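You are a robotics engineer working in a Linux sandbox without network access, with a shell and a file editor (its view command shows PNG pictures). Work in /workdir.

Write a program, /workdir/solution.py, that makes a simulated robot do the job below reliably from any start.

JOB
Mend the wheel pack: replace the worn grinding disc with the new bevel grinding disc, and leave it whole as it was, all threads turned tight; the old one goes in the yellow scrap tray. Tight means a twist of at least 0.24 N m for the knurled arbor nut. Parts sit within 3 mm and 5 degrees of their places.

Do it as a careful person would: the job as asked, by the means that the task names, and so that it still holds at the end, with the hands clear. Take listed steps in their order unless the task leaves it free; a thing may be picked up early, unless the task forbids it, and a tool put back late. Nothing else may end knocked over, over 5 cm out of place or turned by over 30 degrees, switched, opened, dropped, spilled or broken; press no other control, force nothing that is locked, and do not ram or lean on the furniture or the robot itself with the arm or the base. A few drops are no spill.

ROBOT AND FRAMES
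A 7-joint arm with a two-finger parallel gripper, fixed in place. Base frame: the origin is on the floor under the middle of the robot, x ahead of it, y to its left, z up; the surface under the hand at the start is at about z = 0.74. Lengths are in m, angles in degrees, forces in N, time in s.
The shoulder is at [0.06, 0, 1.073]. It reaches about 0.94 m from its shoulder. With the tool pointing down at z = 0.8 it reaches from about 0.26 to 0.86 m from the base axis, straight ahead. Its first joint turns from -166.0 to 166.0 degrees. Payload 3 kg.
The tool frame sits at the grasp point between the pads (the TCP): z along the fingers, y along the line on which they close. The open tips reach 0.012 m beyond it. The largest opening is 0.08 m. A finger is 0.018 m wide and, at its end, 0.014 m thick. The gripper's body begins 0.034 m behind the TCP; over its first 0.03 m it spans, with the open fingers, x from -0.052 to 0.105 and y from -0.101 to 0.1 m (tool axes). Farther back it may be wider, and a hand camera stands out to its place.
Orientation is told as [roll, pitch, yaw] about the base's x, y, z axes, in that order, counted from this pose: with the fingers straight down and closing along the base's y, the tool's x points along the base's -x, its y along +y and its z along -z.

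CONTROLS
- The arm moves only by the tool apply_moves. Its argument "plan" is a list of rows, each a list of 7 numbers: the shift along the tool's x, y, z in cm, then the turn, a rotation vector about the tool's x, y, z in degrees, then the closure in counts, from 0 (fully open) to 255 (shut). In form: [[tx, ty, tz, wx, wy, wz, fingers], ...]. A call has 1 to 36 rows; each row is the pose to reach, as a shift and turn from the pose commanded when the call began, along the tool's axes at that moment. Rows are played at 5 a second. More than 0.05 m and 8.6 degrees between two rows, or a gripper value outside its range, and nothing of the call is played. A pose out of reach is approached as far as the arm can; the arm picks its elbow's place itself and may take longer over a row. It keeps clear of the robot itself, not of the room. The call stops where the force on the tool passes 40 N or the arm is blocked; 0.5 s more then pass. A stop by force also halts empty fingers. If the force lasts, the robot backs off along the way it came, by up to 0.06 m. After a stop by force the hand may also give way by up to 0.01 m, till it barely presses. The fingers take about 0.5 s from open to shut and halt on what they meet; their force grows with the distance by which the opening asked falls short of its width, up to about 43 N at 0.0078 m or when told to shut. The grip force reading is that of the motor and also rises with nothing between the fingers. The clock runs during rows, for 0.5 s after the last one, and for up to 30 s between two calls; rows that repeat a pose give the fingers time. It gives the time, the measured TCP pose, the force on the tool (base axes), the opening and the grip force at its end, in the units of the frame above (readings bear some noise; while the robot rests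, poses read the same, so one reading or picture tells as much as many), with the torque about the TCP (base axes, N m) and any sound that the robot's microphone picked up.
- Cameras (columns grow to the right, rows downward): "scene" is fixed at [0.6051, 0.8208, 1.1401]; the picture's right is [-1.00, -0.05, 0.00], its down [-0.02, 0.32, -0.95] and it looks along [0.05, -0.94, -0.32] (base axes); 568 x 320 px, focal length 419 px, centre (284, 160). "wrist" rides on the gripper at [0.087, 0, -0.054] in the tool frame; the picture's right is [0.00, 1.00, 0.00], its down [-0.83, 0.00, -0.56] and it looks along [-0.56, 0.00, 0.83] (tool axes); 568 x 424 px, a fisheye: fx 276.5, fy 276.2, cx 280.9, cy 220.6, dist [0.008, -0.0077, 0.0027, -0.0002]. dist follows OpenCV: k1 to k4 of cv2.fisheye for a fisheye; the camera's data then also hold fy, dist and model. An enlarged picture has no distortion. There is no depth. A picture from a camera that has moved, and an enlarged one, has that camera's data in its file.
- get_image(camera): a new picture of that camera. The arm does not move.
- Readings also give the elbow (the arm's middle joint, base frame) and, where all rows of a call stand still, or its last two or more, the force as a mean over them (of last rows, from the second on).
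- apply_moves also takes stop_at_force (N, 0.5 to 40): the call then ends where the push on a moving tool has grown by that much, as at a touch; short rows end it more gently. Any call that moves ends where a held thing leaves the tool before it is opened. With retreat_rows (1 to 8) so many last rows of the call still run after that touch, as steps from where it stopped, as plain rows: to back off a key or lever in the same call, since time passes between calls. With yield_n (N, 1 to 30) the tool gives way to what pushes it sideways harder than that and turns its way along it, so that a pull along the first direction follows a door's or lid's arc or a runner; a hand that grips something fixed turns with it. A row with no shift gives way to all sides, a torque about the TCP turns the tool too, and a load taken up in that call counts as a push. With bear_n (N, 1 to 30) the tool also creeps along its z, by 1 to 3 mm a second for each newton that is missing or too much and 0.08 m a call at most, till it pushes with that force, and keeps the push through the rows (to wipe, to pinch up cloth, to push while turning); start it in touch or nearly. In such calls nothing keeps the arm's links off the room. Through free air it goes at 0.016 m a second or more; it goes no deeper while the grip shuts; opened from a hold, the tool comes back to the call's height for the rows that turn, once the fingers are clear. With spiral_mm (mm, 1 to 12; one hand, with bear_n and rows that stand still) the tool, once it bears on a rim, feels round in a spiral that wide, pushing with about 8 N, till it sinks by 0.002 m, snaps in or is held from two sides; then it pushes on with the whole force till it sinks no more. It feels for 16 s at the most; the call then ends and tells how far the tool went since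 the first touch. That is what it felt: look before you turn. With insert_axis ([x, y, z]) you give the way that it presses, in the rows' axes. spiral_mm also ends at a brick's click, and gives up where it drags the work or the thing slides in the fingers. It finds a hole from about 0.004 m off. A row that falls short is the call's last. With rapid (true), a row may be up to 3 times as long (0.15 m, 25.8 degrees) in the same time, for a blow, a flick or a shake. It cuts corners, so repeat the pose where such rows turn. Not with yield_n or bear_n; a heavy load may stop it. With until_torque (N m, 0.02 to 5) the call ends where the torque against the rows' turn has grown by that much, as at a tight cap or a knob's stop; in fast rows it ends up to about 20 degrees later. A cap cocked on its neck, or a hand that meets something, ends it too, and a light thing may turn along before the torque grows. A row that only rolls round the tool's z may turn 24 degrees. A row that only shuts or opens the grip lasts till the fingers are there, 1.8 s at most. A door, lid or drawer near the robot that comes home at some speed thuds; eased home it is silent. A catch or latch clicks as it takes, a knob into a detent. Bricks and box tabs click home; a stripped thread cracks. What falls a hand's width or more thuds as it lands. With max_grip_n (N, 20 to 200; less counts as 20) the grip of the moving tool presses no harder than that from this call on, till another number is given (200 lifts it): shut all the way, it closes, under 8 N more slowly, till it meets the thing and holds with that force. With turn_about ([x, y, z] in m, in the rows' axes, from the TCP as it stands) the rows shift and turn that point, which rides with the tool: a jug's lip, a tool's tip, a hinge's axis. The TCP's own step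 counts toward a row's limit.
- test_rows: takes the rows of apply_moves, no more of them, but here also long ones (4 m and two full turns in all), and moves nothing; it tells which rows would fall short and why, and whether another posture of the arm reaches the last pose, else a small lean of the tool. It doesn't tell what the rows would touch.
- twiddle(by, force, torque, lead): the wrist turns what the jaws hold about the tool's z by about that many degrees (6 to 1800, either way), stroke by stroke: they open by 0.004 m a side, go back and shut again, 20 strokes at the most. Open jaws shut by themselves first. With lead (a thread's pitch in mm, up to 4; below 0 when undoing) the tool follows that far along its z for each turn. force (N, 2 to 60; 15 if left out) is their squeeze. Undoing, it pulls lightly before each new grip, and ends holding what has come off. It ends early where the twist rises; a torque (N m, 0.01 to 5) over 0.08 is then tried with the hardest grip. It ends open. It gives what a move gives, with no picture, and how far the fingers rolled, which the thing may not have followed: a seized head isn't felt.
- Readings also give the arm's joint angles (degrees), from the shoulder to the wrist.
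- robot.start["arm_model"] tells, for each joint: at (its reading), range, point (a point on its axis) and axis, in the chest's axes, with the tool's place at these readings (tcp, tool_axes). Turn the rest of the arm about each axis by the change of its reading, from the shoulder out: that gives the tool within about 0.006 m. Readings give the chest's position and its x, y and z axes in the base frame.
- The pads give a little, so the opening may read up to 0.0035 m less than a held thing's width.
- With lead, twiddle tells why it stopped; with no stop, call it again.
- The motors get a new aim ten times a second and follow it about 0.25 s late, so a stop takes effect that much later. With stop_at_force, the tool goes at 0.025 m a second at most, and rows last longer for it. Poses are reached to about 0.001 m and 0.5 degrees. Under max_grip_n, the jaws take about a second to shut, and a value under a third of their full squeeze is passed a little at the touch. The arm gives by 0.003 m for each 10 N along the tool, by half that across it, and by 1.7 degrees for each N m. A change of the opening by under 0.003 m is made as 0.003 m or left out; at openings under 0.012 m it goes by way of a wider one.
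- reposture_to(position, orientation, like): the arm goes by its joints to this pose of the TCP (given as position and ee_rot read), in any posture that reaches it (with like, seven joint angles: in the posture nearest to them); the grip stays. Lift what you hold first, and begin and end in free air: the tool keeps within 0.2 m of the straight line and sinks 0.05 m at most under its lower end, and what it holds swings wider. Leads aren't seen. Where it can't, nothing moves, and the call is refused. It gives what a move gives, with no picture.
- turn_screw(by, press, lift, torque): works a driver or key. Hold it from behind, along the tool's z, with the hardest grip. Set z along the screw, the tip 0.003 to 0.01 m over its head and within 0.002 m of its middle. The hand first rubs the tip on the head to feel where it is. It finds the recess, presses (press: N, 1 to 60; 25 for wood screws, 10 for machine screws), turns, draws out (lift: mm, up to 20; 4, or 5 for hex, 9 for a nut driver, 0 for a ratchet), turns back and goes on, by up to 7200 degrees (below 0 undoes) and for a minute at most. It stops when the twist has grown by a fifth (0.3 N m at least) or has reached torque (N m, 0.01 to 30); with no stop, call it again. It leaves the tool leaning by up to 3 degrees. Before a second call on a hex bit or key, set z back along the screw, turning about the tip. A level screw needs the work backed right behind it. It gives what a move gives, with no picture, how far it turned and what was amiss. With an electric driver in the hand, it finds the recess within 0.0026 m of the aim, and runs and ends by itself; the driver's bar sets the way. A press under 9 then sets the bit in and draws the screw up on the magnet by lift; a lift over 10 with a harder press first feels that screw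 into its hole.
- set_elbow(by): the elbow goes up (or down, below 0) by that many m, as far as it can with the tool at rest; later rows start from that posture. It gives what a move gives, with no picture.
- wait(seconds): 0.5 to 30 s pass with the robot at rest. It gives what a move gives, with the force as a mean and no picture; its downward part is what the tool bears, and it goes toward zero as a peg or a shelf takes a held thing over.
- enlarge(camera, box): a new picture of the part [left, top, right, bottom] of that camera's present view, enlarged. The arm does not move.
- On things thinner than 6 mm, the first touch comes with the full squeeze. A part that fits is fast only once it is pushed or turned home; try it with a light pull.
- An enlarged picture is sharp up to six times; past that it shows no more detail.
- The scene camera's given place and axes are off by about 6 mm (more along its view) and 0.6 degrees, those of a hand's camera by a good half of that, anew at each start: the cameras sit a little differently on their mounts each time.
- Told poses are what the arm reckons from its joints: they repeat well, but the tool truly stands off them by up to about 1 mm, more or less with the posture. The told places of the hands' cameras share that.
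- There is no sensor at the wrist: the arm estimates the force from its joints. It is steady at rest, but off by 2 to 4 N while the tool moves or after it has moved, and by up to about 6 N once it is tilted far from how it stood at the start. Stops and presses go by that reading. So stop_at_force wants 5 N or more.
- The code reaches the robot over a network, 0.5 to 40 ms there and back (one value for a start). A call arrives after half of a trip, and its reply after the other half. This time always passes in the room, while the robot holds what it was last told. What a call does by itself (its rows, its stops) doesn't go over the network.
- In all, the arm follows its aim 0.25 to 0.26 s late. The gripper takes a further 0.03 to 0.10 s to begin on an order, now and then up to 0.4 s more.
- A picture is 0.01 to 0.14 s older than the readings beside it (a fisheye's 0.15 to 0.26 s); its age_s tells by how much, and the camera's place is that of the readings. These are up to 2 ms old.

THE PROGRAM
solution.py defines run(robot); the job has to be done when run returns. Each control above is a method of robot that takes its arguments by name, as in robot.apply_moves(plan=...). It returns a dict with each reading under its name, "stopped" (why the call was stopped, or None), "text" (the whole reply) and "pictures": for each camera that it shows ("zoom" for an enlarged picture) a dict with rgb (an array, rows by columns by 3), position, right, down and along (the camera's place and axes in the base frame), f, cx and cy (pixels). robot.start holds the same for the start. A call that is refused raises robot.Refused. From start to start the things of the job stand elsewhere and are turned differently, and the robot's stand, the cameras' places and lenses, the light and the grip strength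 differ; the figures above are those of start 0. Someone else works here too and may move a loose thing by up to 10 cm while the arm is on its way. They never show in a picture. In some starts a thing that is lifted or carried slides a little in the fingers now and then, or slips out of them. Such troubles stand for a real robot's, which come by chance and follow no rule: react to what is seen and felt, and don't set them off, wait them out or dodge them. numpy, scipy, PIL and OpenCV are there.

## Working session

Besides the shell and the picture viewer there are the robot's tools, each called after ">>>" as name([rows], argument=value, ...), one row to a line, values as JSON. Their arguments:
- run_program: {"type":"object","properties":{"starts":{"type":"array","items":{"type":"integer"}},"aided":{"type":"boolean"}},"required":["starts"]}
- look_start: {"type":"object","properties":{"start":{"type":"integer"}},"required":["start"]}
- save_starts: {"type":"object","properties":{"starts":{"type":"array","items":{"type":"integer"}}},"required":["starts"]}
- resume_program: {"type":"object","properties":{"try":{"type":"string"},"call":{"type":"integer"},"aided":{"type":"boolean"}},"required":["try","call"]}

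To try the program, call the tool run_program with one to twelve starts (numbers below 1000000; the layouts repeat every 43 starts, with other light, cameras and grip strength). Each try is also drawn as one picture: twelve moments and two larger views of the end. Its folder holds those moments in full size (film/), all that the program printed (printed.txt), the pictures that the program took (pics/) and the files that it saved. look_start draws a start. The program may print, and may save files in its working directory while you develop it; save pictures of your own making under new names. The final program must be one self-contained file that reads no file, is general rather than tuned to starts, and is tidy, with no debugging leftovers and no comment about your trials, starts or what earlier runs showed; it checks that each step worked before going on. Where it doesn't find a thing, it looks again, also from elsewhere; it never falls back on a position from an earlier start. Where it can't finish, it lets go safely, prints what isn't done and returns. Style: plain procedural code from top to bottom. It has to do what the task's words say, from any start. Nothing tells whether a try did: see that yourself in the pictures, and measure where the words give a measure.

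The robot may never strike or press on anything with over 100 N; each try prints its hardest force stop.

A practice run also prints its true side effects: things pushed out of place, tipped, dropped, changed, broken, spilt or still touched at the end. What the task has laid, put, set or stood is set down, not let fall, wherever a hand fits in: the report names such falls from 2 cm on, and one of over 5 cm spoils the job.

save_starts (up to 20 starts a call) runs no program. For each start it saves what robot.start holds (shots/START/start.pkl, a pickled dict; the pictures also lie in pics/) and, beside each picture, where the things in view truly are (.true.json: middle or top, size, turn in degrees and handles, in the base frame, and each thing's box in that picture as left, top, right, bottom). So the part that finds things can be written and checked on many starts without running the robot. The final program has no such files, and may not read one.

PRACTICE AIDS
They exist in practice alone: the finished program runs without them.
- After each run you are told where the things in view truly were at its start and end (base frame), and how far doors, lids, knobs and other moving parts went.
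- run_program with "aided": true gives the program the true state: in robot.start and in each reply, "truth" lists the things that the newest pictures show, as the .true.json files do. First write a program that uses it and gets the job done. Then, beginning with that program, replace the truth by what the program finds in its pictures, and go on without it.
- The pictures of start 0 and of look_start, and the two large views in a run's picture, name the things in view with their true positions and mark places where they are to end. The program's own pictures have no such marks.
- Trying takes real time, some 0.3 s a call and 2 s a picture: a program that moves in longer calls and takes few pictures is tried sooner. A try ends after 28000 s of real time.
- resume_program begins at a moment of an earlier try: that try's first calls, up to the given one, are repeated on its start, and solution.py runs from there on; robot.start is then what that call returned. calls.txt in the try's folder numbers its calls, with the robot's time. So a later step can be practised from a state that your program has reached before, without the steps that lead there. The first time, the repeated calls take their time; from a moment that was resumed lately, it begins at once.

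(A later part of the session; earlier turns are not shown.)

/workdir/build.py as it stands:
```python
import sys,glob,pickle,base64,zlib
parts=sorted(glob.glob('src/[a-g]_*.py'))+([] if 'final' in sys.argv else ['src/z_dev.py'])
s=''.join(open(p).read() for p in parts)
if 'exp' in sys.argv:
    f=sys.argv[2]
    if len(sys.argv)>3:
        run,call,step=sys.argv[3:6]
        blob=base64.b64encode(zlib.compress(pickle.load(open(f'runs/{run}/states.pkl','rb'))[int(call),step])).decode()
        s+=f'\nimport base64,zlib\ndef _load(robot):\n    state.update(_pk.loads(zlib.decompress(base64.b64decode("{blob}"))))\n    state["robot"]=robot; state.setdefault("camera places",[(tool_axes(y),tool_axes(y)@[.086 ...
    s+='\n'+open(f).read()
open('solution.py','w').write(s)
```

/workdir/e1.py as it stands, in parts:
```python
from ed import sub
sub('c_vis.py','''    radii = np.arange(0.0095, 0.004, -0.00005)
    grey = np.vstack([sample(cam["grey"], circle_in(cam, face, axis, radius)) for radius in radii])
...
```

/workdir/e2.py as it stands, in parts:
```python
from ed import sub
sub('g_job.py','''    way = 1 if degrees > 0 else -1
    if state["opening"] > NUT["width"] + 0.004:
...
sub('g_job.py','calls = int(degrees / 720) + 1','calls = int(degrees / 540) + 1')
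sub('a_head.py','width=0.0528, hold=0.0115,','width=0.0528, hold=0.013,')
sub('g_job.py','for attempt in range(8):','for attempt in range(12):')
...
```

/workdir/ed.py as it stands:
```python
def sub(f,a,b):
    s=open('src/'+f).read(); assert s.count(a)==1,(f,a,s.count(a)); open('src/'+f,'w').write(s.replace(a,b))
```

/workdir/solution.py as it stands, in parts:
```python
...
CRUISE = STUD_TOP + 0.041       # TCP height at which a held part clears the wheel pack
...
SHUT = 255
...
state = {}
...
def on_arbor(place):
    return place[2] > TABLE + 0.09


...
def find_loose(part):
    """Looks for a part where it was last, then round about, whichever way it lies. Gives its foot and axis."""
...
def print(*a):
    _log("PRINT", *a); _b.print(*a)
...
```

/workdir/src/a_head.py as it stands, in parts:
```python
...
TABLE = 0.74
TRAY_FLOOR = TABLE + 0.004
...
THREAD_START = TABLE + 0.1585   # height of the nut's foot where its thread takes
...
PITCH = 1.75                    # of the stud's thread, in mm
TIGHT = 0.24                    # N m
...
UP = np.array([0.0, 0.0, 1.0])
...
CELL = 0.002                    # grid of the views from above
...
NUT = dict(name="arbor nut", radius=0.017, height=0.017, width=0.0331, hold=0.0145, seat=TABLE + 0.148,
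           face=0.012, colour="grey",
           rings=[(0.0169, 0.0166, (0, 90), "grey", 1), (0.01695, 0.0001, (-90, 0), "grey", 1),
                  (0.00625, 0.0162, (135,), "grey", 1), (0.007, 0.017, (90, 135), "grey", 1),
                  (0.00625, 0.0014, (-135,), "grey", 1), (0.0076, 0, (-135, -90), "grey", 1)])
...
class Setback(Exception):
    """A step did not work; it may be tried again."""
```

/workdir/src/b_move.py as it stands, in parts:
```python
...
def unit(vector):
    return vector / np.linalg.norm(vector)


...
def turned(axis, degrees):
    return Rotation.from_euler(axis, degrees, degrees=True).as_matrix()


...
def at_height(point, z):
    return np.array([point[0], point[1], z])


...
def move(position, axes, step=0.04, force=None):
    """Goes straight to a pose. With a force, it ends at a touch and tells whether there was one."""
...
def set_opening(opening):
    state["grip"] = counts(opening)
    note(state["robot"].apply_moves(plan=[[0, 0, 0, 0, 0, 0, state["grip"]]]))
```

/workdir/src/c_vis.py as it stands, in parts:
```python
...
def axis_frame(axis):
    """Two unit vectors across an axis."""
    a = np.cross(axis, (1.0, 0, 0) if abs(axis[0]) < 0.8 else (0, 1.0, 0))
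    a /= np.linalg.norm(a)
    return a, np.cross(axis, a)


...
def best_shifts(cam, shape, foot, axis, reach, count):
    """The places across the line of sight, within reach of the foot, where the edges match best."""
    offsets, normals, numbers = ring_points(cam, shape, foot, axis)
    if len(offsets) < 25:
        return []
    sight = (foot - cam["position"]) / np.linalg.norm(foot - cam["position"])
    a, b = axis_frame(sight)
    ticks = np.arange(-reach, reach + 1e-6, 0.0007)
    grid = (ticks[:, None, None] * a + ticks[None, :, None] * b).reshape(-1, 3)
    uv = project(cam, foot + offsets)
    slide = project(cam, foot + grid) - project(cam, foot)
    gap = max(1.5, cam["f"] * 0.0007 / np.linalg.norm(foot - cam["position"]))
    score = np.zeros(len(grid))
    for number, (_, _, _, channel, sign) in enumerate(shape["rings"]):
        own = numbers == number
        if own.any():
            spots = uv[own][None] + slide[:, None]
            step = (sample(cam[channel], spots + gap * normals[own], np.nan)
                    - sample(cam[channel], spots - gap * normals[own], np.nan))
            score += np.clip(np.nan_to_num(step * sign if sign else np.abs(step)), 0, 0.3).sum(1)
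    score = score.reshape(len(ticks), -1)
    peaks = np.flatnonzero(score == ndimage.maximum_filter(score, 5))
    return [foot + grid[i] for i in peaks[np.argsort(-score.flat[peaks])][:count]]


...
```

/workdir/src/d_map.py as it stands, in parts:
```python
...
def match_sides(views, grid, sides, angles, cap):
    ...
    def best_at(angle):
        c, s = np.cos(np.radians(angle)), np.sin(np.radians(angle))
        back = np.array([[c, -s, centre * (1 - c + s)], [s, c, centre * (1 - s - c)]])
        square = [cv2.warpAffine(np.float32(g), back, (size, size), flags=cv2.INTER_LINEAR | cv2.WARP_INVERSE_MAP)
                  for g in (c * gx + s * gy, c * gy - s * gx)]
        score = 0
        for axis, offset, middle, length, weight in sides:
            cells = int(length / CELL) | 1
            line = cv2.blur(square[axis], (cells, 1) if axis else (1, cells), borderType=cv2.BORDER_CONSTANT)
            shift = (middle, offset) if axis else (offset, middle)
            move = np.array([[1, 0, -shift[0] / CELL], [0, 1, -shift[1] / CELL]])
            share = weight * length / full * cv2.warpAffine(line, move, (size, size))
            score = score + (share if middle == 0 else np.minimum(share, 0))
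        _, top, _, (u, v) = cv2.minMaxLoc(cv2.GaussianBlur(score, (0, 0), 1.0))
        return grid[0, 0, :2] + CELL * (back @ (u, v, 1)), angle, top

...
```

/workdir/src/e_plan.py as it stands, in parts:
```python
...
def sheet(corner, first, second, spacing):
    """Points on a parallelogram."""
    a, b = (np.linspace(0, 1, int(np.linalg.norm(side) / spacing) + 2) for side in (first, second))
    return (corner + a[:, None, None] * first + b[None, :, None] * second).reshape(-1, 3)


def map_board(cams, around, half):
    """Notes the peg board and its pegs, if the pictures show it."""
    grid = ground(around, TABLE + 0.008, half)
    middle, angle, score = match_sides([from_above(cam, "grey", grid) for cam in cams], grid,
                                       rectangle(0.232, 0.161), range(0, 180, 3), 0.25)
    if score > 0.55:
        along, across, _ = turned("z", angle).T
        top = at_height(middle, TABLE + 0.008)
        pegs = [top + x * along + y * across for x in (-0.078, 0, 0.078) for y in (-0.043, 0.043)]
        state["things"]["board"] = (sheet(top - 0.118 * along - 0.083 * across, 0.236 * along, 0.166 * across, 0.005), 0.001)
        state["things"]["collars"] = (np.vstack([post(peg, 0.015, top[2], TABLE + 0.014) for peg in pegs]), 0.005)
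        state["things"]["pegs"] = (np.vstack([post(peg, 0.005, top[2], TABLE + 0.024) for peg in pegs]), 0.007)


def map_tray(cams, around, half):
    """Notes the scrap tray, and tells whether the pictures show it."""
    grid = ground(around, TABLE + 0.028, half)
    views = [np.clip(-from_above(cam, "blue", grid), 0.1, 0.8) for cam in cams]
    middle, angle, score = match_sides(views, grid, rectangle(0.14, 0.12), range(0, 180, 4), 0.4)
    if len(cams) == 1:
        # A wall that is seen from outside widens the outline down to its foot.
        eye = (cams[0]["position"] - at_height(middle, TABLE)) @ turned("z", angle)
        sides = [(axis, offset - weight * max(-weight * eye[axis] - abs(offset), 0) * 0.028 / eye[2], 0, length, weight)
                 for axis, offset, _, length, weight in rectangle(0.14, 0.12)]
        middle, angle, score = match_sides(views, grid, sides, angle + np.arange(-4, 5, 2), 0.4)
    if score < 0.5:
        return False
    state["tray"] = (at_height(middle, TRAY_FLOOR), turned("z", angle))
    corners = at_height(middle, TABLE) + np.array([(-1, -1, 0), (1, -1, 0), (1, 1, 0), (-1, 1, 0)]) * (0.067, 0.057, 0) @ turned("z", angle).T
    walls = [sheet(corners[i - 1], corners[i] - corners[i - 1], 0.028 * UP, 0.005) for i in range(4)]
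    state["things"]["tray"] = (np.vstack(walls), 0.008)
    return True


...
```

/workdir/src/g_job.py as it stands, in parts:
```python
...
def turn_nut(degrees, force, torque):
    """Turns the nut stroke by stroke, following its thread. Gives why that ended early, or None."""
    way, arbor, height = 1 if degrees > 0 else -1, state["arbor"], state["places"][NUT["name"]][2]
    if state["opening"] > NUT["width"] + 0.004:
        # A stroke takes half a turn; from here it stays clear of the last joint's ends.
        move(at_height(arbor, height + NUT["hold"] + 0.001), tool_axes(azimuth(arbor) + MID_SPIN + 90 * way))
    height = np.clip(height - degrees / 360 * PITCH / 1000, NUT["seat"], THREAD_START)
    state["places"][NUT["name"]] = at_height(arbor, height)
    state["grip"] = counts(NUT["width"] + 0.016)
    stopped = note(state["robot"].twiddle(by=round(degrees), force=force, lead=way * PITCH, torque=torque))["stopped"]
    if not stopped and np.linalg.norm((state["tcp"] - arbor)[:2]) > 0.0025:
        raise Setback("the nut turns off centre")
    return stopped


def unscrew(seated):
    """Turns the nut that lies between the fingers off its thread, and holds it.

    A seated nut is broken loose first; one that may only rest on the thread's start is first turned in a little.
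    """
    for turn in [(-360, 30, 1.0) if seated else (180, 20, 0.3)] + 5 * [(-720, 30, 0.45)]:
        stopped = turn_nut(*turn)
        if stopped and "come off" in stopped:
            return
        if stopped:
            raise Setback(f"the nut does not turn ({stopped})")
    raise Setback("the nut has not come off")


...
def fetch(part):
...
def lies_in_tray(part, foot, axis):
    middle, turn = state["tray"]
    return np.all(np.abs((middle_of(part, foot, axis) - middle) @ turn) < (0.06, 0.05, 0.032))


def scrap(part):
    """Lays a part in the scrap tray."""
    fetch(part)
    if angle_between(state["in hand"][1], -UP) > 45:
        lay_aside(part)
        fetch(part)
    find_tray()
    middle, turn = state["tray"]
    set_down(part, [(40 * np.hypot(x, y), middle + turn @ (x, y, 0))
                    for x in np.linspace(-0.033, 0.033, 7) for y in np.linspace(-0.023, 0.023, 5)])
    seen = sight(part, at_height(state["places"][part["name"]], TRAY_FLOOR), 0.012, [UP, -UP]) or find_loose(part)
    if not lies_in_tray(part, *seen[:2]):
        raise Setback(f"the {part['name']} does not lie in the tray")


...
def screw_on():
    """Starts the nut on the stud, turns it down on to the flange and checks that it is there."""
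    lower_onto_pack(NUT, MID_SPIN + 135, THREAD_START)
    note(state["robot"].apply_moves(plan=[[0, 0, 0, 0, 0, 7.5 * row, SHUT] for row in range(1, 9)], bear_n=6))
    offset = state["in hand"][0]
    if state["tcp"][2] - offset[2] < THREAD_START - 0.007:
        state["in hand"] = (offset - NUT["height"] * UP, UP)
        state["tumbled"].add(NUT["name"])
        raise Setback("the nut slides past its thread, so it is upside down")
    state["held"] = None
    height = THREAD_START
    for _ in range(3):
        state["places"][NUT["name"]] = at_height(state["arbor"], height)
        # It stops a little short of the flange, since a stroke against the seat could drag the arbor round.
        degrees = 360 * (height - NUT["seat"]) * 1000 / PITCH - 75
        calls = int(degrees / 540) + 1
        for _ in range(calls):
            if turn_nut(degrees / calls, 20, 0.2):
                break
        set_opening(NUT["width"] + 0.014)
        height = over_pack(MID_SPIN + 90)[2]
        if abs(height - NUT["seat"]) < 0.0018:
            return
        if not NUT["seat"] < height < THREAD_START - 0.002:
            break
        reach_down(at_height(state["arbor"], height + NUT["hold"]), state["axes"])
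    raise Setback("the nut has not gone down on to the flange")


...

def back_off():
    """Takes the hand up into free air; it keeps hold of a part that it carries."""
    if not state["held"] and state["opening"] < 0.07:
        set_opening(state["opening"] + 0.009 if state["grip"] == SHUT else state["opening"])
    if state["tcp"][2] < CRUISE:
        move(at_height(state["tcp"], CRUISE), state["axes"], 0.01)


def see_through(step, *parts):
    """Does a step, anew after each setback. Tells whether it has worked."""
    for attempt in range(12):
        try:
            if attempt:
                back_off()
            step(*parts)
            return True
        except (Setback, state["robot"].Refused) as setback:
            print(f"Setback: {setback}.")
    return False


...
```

```bash
cd /workdir && python - <<'EOF'
from ed import sub
sub('g_job.py','''    """Lays a part in the scrap tray."""
    fetch(part)
''','''    """Lays a part in the scrap tray."""
    try:
        fetch(part)
    except Setback as setback:
        # What has slipped into the tray may lie too close to a wall to be taken again and set down.
        back_off()
        if state["held"] or on_arbor(state["places"][part["name"]]) or not lies_in_tray(part, *find_loose(part)):
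            raise
        print(f"The {part['name']} stays where it has fallen into the tray, since {setback}.")
        return
''')
sub('g_job.py','''def back_off():
    """Takes the hand up into free air; it keeps hold of a part that it carries."""
    if not state["held"] and state["opening"] < 0.07:
        set_opening(state["opening"] + 0.009 if state["grip"] == SHUT else state["opening"])
    if state["tcp"][2] < CRUISE:
        move(at_height(state["tcp"], CRUISE), state["axes"], 0.01)


''','')
s=open('src/b_move.py').read()
s+='''
def back_off():
    """Takes the hand up into free air; it keeps hold of a part that it carries."""
    if not state["held"] and state["opening"] < 0.07:
        set_opening(state["opening"] + 0.009 if state["grip"] == SHUT else state["opening"])
    if state["tcp"][2] < CRUISE:
        move(at_height(state["tcp"], CRUISE), state["axes"], 0.01)


'''
open('src/b_move.py','w').write(s)
sub('g_job.py','except (Setback, state["robot"].Refused) as setback:','except (Setback, state["robot"].Refused, ValueError, cv2.error) as setback:')
EOF
python build.py final; cat > lint.py <<'EOF'
import ast,re
s=open('solution.py').read(); t=ast.parse(s); L=s.split('\n')
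for i,l in enumerate(L,1):
    if len(l)>120: print('long',i,len(l),l.strip()[:60])
    if l!=l.rstrip(): print('trail',i)
names=[n.name for n in t.body if isinstance(n,(ast.FunctionDef,ast.ClassDef))]+[x.id for n in t.body if isinstance(n,ast.Assign) for tg in n.targets for x in ast.walk(tg) if isinstance(x,ast.Name)]+[a.asname or a.name for n in t.body if isinstance(n,(ast.Import,ast.ImportFrom)) for a in n.names]
used={n.id for n in ast.walk(t) if isinstance(n,ast.Name) and isinstance(n.ctx,ast.Load)}
print('unused',[n for n in names if n not in used])
for f in t.body:
    if isinstance(f,ast.FunctionDef):
        st={n.id for n in ast.walk(f) if isinstance(n,ast.Name) and isinstance(n.ctx,ast.Store)}|{a.arg for a in f.args.args}
        ld={n.id for n in ast.walk(f) if isinstance(n,ast.Name) and isinstance(n.ctx,ast.Load)}
        if st-ld-{'_'}: print(f.name,'unused local',st-ld-{'_'})
        if (st&set(names)): print(f.name,'shadows',st&set(names))
        k=f.lineno-2; n=0
        while L[k]=='' : k-=1; n+=1
        if n!=2 and not L[k].startswith('# ---'): print('blank',f.name,n)
for i,l in enumerate(L):
    if l.startswith('# -----') and not (L[i-1]==L[i-2]=='' and L[i-3]!=''): print('section blank',i+1)
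print(len(L),'lines')
EOF
python lint.py
```

```text
long 680 125 state["things"]["board"] = (sheet(top - 0.118 * along - 0.08
long 699 142 corners = at_height(middle, TABLE) + np.array([(-1, -1, 0), 
unused ['run']
blank back_off 3
best_shifts shadows {'sight'}
match_sides shadows {'move'}
section blank 899
section blank 1143
1472 lines
```

```bash
cd /workdir && python - <<'EOF'
from ed import sub
import glob
sub('e_plan.py','''        state["things"]["board"] = (sheet(top - 0.118 * along - 0.083 * across, 0.236 * along, 0.166 * across, 0.005), 0.001)
''','''        plate = sheet(top - 0.118 * along - 0.083 * across, 0.236 * along, 0.166 * across, 0.005)
        state["things"]["board"] = (plate, 0.001)
''')
sub('e_plan.py','''    state["tray"] = (at_height(middle, TRAY_FLOOR), turned("z", angle))
    corners = at_height(middle, TABLE) + np.array([(-1, -1, 0), (1, -1, 0), (1, 1, 0), (-1, 1, 0)]) * (0.067, 0.057, 0) @ turned("z", angle).T
''','''    turn = turned("z", angle)
    state["tray"] = (at_height(middle, TRAY_FLOOR), turn)
    corners = [at_height(middle, TABLE) + turn @ (0.067 * x, 0.057 * y, 0)
               for x, y in ((-1, -1), (1, -1), (1, 1), (-1, 1))]
''')
sub('c_vis.py','''    sight = (foot - cam["position"]) / np.linalg.norm(foot - cam["position"])
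    a, b = axis_frame(sight)
''','''    a, b = axis_frame(unit(foot - cam["position"]))
''')
sub('c_vis.py','''    a = np.cross(axis, (1.0, 0, 0) if abs(axis[0]) < 0.8 else (0, 1.0, 0))
    a /= np.linalg.norm(a)
''','''    a = unit(np.cross(axis, (1.0, 0, 0) if abs(axis[0]) < 0.8 else (0, 1.0, 0)))
''')
sub('d_map.py','''            move = np.array([[1, 0, -shift[0] / CELL], [0, 1, -shift[1] / CELL]])
            share = weight * length / full * cv2.warpAffine(line, move, (size, size))
''','''            slide = np.array([[1, 0, -shift[0] / CELL], [0, 1, -shift[1] / CELL]])
            share = weight * length / full * cv2.warpAffine(line, slide, (size, size))
''')
sub('b_move.py','''state["grip"]]]))



def back_off''','''state["grip"]]]))


def back_off''')
for p in sorted(glob.glob('src/[a-f]_*.py')):
    s=open(p).read().rstrip('\n')+'\n\n\n'; open(p,'w').write(s)
EOF
python build.py final; python lint.py; python build.py && python -c "import solution" && cp -r src old/src_048 && echo ok
```

```text
unused ['run']
1474 lines
ok
```

>>> run_program(starts=[121,119])

```text
start 121: the program ran to its end; ended at 632 s after 313 calls; force stops 0; side effects: none; picture: runs/048_start121/film.png
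truly, at the start (base frame, m): grinding arbor middle [0.535, 0.529, 0.822], turned -45.0 degrees; flat grinding disc middle [0.535, 0.529, 0.804], turned -45.0 degrees; red spacer middle [0.535, 0.529, 0.817], turned -45.0 degrees; conical grinding disc middle [0.535, 0.529, 0.834], turned -45.0 degrees; purple spacer middle [0.535, 0.529, 0.853], turned -45.0 degrees; bevel grinding disc middle [0.394, 0.565, 0.747], turned -4.0 degrees; clamp flange middle [0.535, 0.529, 0.882], turned -45.0 degrees; knurled arbor nut middle [0.535, 0.529, 0.896], turned -45.0 degrees; worn grinding disc middle [0.535, 0.529, 0.869], turned -45.0 degrees; yellow scrap tray top [0.258, 0.684, 0.744], turned -13.0 degrees
truly, at the end (base frame, m): grinding arbor middle [0.535, 0.529, 0.822], turned -45.0 degrees; flat grinding disc middle [0.535, 0.529, 0.804], turned -52.0 degrees; red spacer middle [0.535, 0.529, 0.817], turned -54.0 degrees; conical grinding disc middle [0.535, 0.529, 0.834], turned -56.0 degrees; purple spacer middle [0.535, 0.528, 0.853], turned -59.0 degrees; bevel grinding disc middle [0.535, 0.529, 0.869], turned -2.0 degrees; clamp flange middle [0.535, 0.529, 0.882], turned -67.0 degrees; knurled arbor nut middle [0.535, 0.529, 0.896], turned 146.0 degrees; worn grinding disc middle [0.259, 0.684, 0.751], turned -52.0 degrees; yellow scrap tray top [0.258, 0.684, 0.744], turned -13.0 degrees; peg board middle [0.673, 0.371, 0.752], turned -45.0 degrees; blue sealing cap middle [0.617, 0.581, 0.758], turned -55.0 degrees
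Setback: the worn disc slipped out of the fingers.
Setback: the new disc slipped out of the fingers.
The nut is tight: 0.41 N m.
The wheel pack is mended.
sim time 631.5 calls 313

start 119: the program ran to its end; ended at 812 s after 297 calls; force stops 0; side effects: none; picture: runs/048_start119/film.png
truly, at the start (base frame, m): grinding arbor middle [0.517, 0.577, 0.822], turned -49.0 degrees; flat grinding disc middle [0.517, 0.577, 0.804], turned -49.0 degrees; red spacer middle [0.517, 0.577, 0.817], turned -49.0 degrees; conical grinding disc middle [0.517, 0.577, 0.834], turned -49.0 degrees; purple spacer middle [0.517, 0.577, 0.853], turned -49.0 degrees; bevel grinding disc middle [0.608, 0.368, 0.747], turned 60.0 degrees; clamp flange middle [0.517, 0.577, 0.882], turned -49.0 degrees; knurled arbor nut middle [0.517, 0.577, 0.896], turned -49.0 degrees; worn grinding disc middle [0.517, 0.577, 0.869], turned -49.0 degrees; yellow scrap tray top [0.308, 0.746, 0.744], turned -36.0 degrees
truly, at the end (base frame, m): grinding arbor middle [0.517, 0.576, 0.822], turned -42.0 degrees; flat grinding disc middle [0.517, 0.576, 0.804], turned -49.0 degrees; red spacer middle [0.517, 0.576, 0.817], turned -51.0 degrees; conical grinding disc middle [0.517, 0.576, 0.834], turned -52.0 degrees; purple spacer middle [0.517, 0.576, 0.853], turned -54.0 degrees; bevel grinding disc middle [0.517, 0.576, 0.869], turned 64.0 degrees; clamp flange middle [0.517, 0.576, 0.882], turned -50.0 degrees; knurled arbor nut middle [0.517, 0.576, 0.896], turned 92.0 degrees; worn grinding disc middle [0.309, 0.747, 0.751], turned -5.0 degrees; yellow scrap tray top [0.308, 0.746, 0.744], turned -36.0 degrees
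Setback: the nut does not turn (the twist at the wrist rose to the torque asked for).
Setback: the nut does not turn (the twist at the wrist rose to the torque asked for).
The nut is tight: 0.73 N m.
The wheel pack is mended.
sim time 812.2 calls 297
```

```bash
cd /workdir && for s in 119 121; do echo == $s; grep -E "twiddle|PRINT|over_pack" runs/048_start$s/log.txt | sed -E 's/ j \[[^]]*\] e-?[0-9.]+//; s/.force.: //; s/.lead.: -?1.75, //' | cut -c1-200 | awk '!/over_pack/ || /0\.89[0-9]*\], \[/'; done; grep -h "come off\|rose to" runs/04[25]_*/log.txt | grep "'by': -" | sed -E 's/.* o ([0-9.]+) j .* e-?[0-9.]+ /\1 /' | cut -c1-50 | sort | uniq -c
```

```text
== 119
    34 t60 twiddle {'by': -360, 30, 'torque': 1.0} [0.5176, 0.5763, 0.9062] [-0.5, 0.0, -173.3] F [1.1, -0.7, -0.8] o 0.0514 -360.0 None
    37 t118 twiddle {'by': -720, 30, 'torque': 0.45} [0.5172, 0.5764, 0.9116] [-0.7, 0.6, -172.9] F [0.9, 0.0, -0.1] o 0.0514 -720.0 None
    40 t177 twiddle {'by': -720, 30, 'torque': 0.45} [0.5175, 0.5765, 0.9154] [0.4, -0.1, -172.7] F [0.4, 0.1, -1.2] o 0.0514 -720.0 None
    43 t238 twiddle {'by': -720, 30, 'torque': 0.45} [0.5176, 0.5763, 0.9177] [0.1, 0.1, -173.2] F [-0.2, -0.9, 0.8] o 0.0511 -720.0 None
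    46 t290 twiddle {'by': -720, 30, 'torque': 0.45} [0.5176, 0.5762, 0.9159] [0.0, -0.1, 134.9] F [0.7, -0.6, -0.4] o 0.0511 -461.0 the twist at the wrist rose to the torque asked for
PRINT Setback: the nut does not turn (the twist at the wrist rose to the torque asked for).
  > over_pack ([0.518, 0.5768, 0.8976], [0.518, 0.5768, 0.74], [0.2, -0.9, 0.0]) 0.1s
    57 t314 twiddle {'by': 180, 20, 'torque': 0.3} [0.5166, 0.5765, 0.9123] [0.0, 0.1, 6.5] F [0.2, -0.8, -0.5] o 0.0511 180.0 None
    59 t372 twiddle {'by': -720, 30, 'torque': 0.45} [0.5173, 0.5769, 0.9157] [0.1, 0.1, 105.7] F [1.4, -0.1, 0.4] o 0.0511 -480.0 the twist at the wrist rose to the torque asked for
PRINT Setback: the nut does not turn (the twist at the wrist rose to the torque asked for).
  > over_pack ([0.5184, 0.5762, 0.8977], [0.5184, 0.5762, 0.74], [0.3, -0.9, 0.0]) 0.1s
    71 t397 twiddle {'by': 180, 20, 'torque': 0.3} [0.5163, 0.5758, 0.9128] [0.2, 0.0, 6.2] F [1.6, 1.0, -0.5] o 0.0511 180.0 None
    73 t450 twiddle {'by': -720, 30, 'torque': 0.45} [0.5179, 0.5764, 0.9216] [0.7, 0.0, -173.8] F [1.4, 0.0, -2.0] o 0.0325 -720.0 it has come off its thread and is still held
    233 t651 twiddle {'by': 521, 20, 'torque': 0.2} [0.5175, 0.5762, 0.9081] [-0.3, 0.2, 10.1] F [1.2, 0.6, 0.6] o 0.0508 521.0 None
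    236 t689 twiddle {'by': 521, 20, 'torque': 0.2} [0.517, 0.5758, 0.9074] [0.4, 0.3, 25.2] F [1.7, 0.3, -0.1] o 0.0508 521.0 None
    238 t725 twiddle {'by': 521, 20, 'torque': 0.2} [0.5167, 0.5756, 0.9045] [0.1, 0.3, 25.0] F [1.5, -0.1, 1.2] o 0.0514 521.0 None
    240 t760 twiddle {'by': 521, 20, 'torque': 0.2} [0.5169, 0.5757, 0.9034] [-0.1, 0.1, 25.2] F [1.0, 0.1, -0.6] o 0.0514 521.0 None
PRINT The nut is tight: 0.73 N m.
PRINT The wheel pack is mended.
== 121
    32 t60 twiddle {'by': -360, 30, 'torque': 1.0} [0.5345, 0.529, 0.9055] [0.0, 0.0, -176.7] F [0.8, 1.4, -0.9] o 0.0508 -360.0 None
    35 t119 twiddle {'by': -720, 30, 'torque': 0.45} [0.535, 0.5289, 0.9087] [0.2, 0.2, -176.4] F [0.4, 0.7, -0.6] o 0.0508 -720.0 None
    38 t177 twiddle {'by': -720, 30, 'torque': 0.45} [0.5353, 0.5288, 0.912] [0.2, 0.2, -176.8] F [2.2, -0.3, 0.4] o 0.0508 -720.0 None
    41 t222 twiddle {'by': -720, 30, 'torque': 0.45} [0.5345, 0.5292, 0.9192] [0.3, 0.1, -96.7] F [-0.4, -0.6, -0.7] o 0.0328 -620.0 it has come off its thread and is still held
PRINT Setback: the worn disc slipped out of the fingers.
PRINT Setback: the new disc slipped out of the fingers.
    234 t460 twiddle {'by': 521, 20, 'torque': 0.2} [0.5347, 0.5288, 0.9106] [0.5, -0.1, 6.9] F [0.4, -0.1, -0.7] o 0.0508 521.0 None
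    237 t497 twiddle {'by': 521, 20, 'torque': 0.2} [0.5345, 0.5287, 0.9092] [0.4, 0.2, 21.5] F [1.2, -1.8, -0.3] o 0.051 521.0 None
    239 t533 twiddle {'by': 521, 20, 'torque': 0.2} [0.5346, 0.5289, 0.9057] [0.1, 0.4, 22.0] F [1.5, 1.4, -1.1] o 0.0515 521.0 None
    241 t569 twiddle {'by': 521, 20, 'torque': 0.2} [0.5349, 0.5289, 0.9033] [0.0, 0.2, 21.8] F [0.2, 0.2, 0.3] o 0.0515 521.0 None
PRINT The nut is tight: 0.41 N m.
PRINT The wheel pack is mended.
      1 0.0325 -610.0 it has come off its thread and is st
      1 0.0326 -610.0 it has come off its thread and is st
      1 0.0327 -420.0 it has come off its thread and is st
      1 0.0327 -450.0 it has come off its thread and is st
      1 0.0327 -590.0 it has come off its thread and is st
      3 0.0327 -620.0 it has come off its thread and is st
      1 0.0328 -440.0 it has come off its thread and is st
      1 0.0328 -450.0 it has come off its thread and is st
      1 0.0328 -610.0 it has come off its thread and is st
      1 0.0328 -620.0 it has come off its thread and is st
      1 0.033 -260.0 it has come off its thread and is sti
      1 0.0331 -440.0 it has come off its thread and is st
      1 0.0332 -620.0 it has come off its thread and is st
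      1 0.0333 -440.0 it has come off its thread and is st
      1 0.0335 -260.0 it has come off its thread and is st
      1 0.0335 -440.0 it has come off its thread and is st
      1 0.0335 -450.0 it has come off its thread and is st
      1 0.0335 -611.0 it has come off its thread and is st
      1 0.0336 -431.0 it has come off its thread and is st
      1 0.0336 -601.0 it has come off its thread and is st
      1 0.0338 -440.0 it has come off its thread and is st
      1 0.0338 -620.0 it has come off its thread and is st
      1 0.0517 -451.0 the twist at the wrist rose to the t
      1 0.0518 -448.0 the twist at the wrist rose to the t
```

```bash
cd /workdir && cat > solution.py <<'EOF'
def run(robot):
    r=robot.apply_moves(plan=[[0,0,0,0,0,0,255]]); print(r["position"],r["ft_force"],r["ft_torque"],r["opening"])
    r=robot.apply_moves(plan=[[0,0,-.1*i,0,0,0,255] for i in range(1,9)],stop_at_force=6); print(r["position"],r["ft_force"],r["opening"],r["stopped"])
    if r["stopped"]:
        for i in range(8):
            r=robot.apply_moves(plan=[[0,0,0,0,0,-4,255]]); print(r["position"][2],r["ft_force"][2],r["ft_torque"][2],end=" | ")
EOF
```

```text
(no output)
```

>>> resume_program(try="048_start119", call=46)

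```text
start 119: the program ran to its end; ended at 298 s after 10 calls; force stops 0; side effects: pack nut is still touched; picture: runs/049_start119/film.png
truly, at the start (base frame, m): grinding arbor middle [0.517, 0.577, 0.822], turned -49.0 degrees; flat grinding disc middle [0.517, 0.577, 0.804], turned -49.0 degrees; red spacer middle [0.517, 0.577, 0.817], turned -49.0 degrees; conical grinding disc middle [0.517, 0.577, 0.834], turned -49.0 degrees; purple spacer middle [0.517, 0.577, 0.853], turned -49.0 degrees; bevel grinding disc middle [0.608, 0.368, 0.747], turned 60.0 degrees; clamp flange middle [0.517, 0.577, 0.882], turned -49.0 degrees; knurled arbor nut middle [0.517, 0.577, 0.896], turned -49.0 degrees; worn grinding disc middle [0.517, 0.577, 0.869], turned -49.0 degrees; yellow scrap tray top [0.308, 0.746, 0.744], turned -36.0 degrees
truly, at the end (base frame, m): grinding arbor middle [0.516, 0.577, 0.822], turned -47.0 degrees; flat grinding disc middle [0.516, 0.577, 0.804], turned -47.0 degrees; red spacer middle [0.516, 0.577, 0.817], turned -47.0 degrees; conical grinding disc middle [0.516, 0.577, 0.834], turned -47.0 degrees; purple spacer middle [0.516, 0.577, 0.853], turned -47.0 degrees; bevel grinding disc middle [0.608, 0.368, 0.747], turned 60.0 degrees; clamp flange middle [0.516, 0.577, 0.882], turned -47.0 degrees; knurled arbor nut middle [0.516, 0.577, 0.907], turned 58.0 degrees; worn grinding disc middle [0.516, 0.577, 0.869], turned -47.0 degrees; yellow scrap tray top [0.308, 0.746, 0.744], turned -36.0 degrees; blue sealing cap middle [0.616, 0.652, 0.758], turned -55.0 degrees; leaflet middle [0.667, 0.823, 0.873], turned -50.0 degrees; scrap tray middle [0.308, 0.746, 0.754], turned -36.0 degrees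; peg board middle [0.716, 0.4, 0.752], turned -64.0 degrees
[0.5174, 0.5761, 0.9158] [0.7, -0.8, -0.4] [0.02, 0.17, -0.05] 0.0329
[0.5174, 0.5761, 0.9158] [0.4, 0.6, 0.0] 0.0329 stopped in row 5: the force on the tool changed by as much as was asked; the commanded pose now lies on the row's line, as far along as the tool got
0.9158 0.3 -0.05 | 0.9158 0.5 0.08 | 0.9158 0.8 0.01 | 0.9158 -0.5 0.07 | 0.9159 1.0 0.1 | 0.9159 0.6 0.03 | 0.9159 0.7 0.09 | 0.9159 0.1 -0.02 |
```

>>> resume_program(try="048_start119", call=43)

```text
start 119: the program ran to its end; ended at 241 s after 2 calls; force stops 0; side effects: pack nut is still touched; picture: runs/050_start119/film.png
truly, at the start (base frame, m): grinding arbor middle [0.517, 0.577, 0.822], turned -49.0 degrees; flat grinding disc middle [0.517, 0.577, 0.804], turned -49.0 degrees; red spacer middle [0.517, 0.577, 0.817], turned -49.0 degrees; conical grinding disc middle [0.517, 0.577, 0.834], turned -49.0 degrees; purple spacer middle [0.517, 0.577, 0.853], turned -49.0 degrees; bevel grinding disc middle [0.608, 0.368, 0.747], turned 60.0 degrees; clamp flange middle [0.517, 0.577, 0.882], turned -49.0 degrees; knurled arbor nut middle [0.517, 0.577, 0.896], turned -49.0 degrees; worn grinding disc middle [0.517, 0.577, 0.869], turned -49.0 degrees; yellow scrap tray top [0.308, 0.746, 0.744], turned -36.0 degrees
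truly, at the end (base frame, m): grinding arbor middle [0.517, 0.577, 0.822], turned -49.0 degrees; flat grinding disc middle [0.517, 0.577, 0.804], turned -49.0 degrees; red spacer middle [0.517, 0.577, 0.817], turned -49.0 degrees; conical grinding disc middle [0.517, 0.577, 0.834], turned -49.0 degrees; purple spacer middle [0.517, 0.577, 0.853], turned -49.0 degrees; bevel grinding disc middle [0.608, 0.368, 0.747], turned 60.0 degrees; clamp flange middle [0.517, 0.577, 0.882], turned -49.0 degrees; knurled arbor nut middle [0.517, 0.577, 0.915], turned -45.0 degrees; worn grinding disc middle [0.517, 0.577, 0.869], turned -49.0 degrees; yellow scrap tray top [0.308, 0.746, 0.744], turned -36.0 degrees; blue sealing cap middle [0.616, 0.652, 0.758], turned -55.0 degrees; leaflet middle [0.667, 0.823, 0.873], turned -50.0 degrees; peg board middle [0.716, 0.4, 0.752], turned -64.0 degrees; scrap tray middle [0.308, 0.746, 0.754], turned -36.0 degrees
[0.5174, 0.5762, 0.9177] [-0.1, -0.6, 0.9] [0.11, 0.01, -0.07] 0.0333
[0.5177, 0.5759, 0.9262] [0.5, 0.1, -1.9] 0.0333 None
```

```bash
cd /workdir && python - <<'EOF'
from ed import sub
sub('g_job.py','''def unscrew(seated):
    """Turns the nut that lies between the fingers off its thread, and holds it.

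    A seated nut is broken loose first; one that may only rest on the thread's start is first turned in a little.
    """
    for turn in [(-360, 30, 1.0) if seated else (180, 20, 0.3)] + 5 * [(-720, 30, 0.45)]:
        stopped = turn_nut(*turn)
        if stopped and "come off" in stopped:
            return
        if stopped:
            raise Setback(f"the nut does not turn ({stopped})")
    raise Setback("the nut has not come off")
''','''def follows_pull():
    """Tries the nut with a light pull, and lets it go again if it stays on its thread."""
    set_opening(0)
    stays = move(state["tcp"] + 0.006 * UP, state["axes"], 0.001, force=6)
    if stays:
        set_opening(NUT["width"] + 0.016)
    return not stays


def unscrew(seated):
    """Turns the nut that lies between the fingers off its thread, and holds it.

    A seated nut is broken loose first; one that may only rest on the thread's start is first turned in a little.
    """
    stopped = turn_nut(-360, 30, 1.0) if seated else turn_nut(180, 20, 0.3)
    for _ in range(8):
        if stopped:
            break
        left = (THREAD_START - state["places"][NUT["name"]][2]) * DEGREES_PER_M + 150
        stopped = turn_nut(-min(left, 680), 30, 0.3)
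        if "come off" in (stopped or "") or left < 680 and follows_pull():
            return
    raise Setback(f"the nut has not come off ({stopped or 'it stays on its thread'})")
''')
sub('g_job.py','height - degrees / 360 * PITCH / 1000,','height - degrees / DEGREES_PER_M,')
sub('g_job.py','degrees = 360 * (height - NUT["seat"]) * 1000 / PITCH - 75','degrees = (height - NUT["seat"]) * DEGREES_PER_M - 75')
sub('a_head.py','''in mm
TIGHT''','''in mm
DEGREES_PER_M = 360000 / PITCH  # the nut's turn for its way along the stud
TIGHT''')
EOF
python build.py && python -c "import solution" && echo ok
```

```text
ok
```

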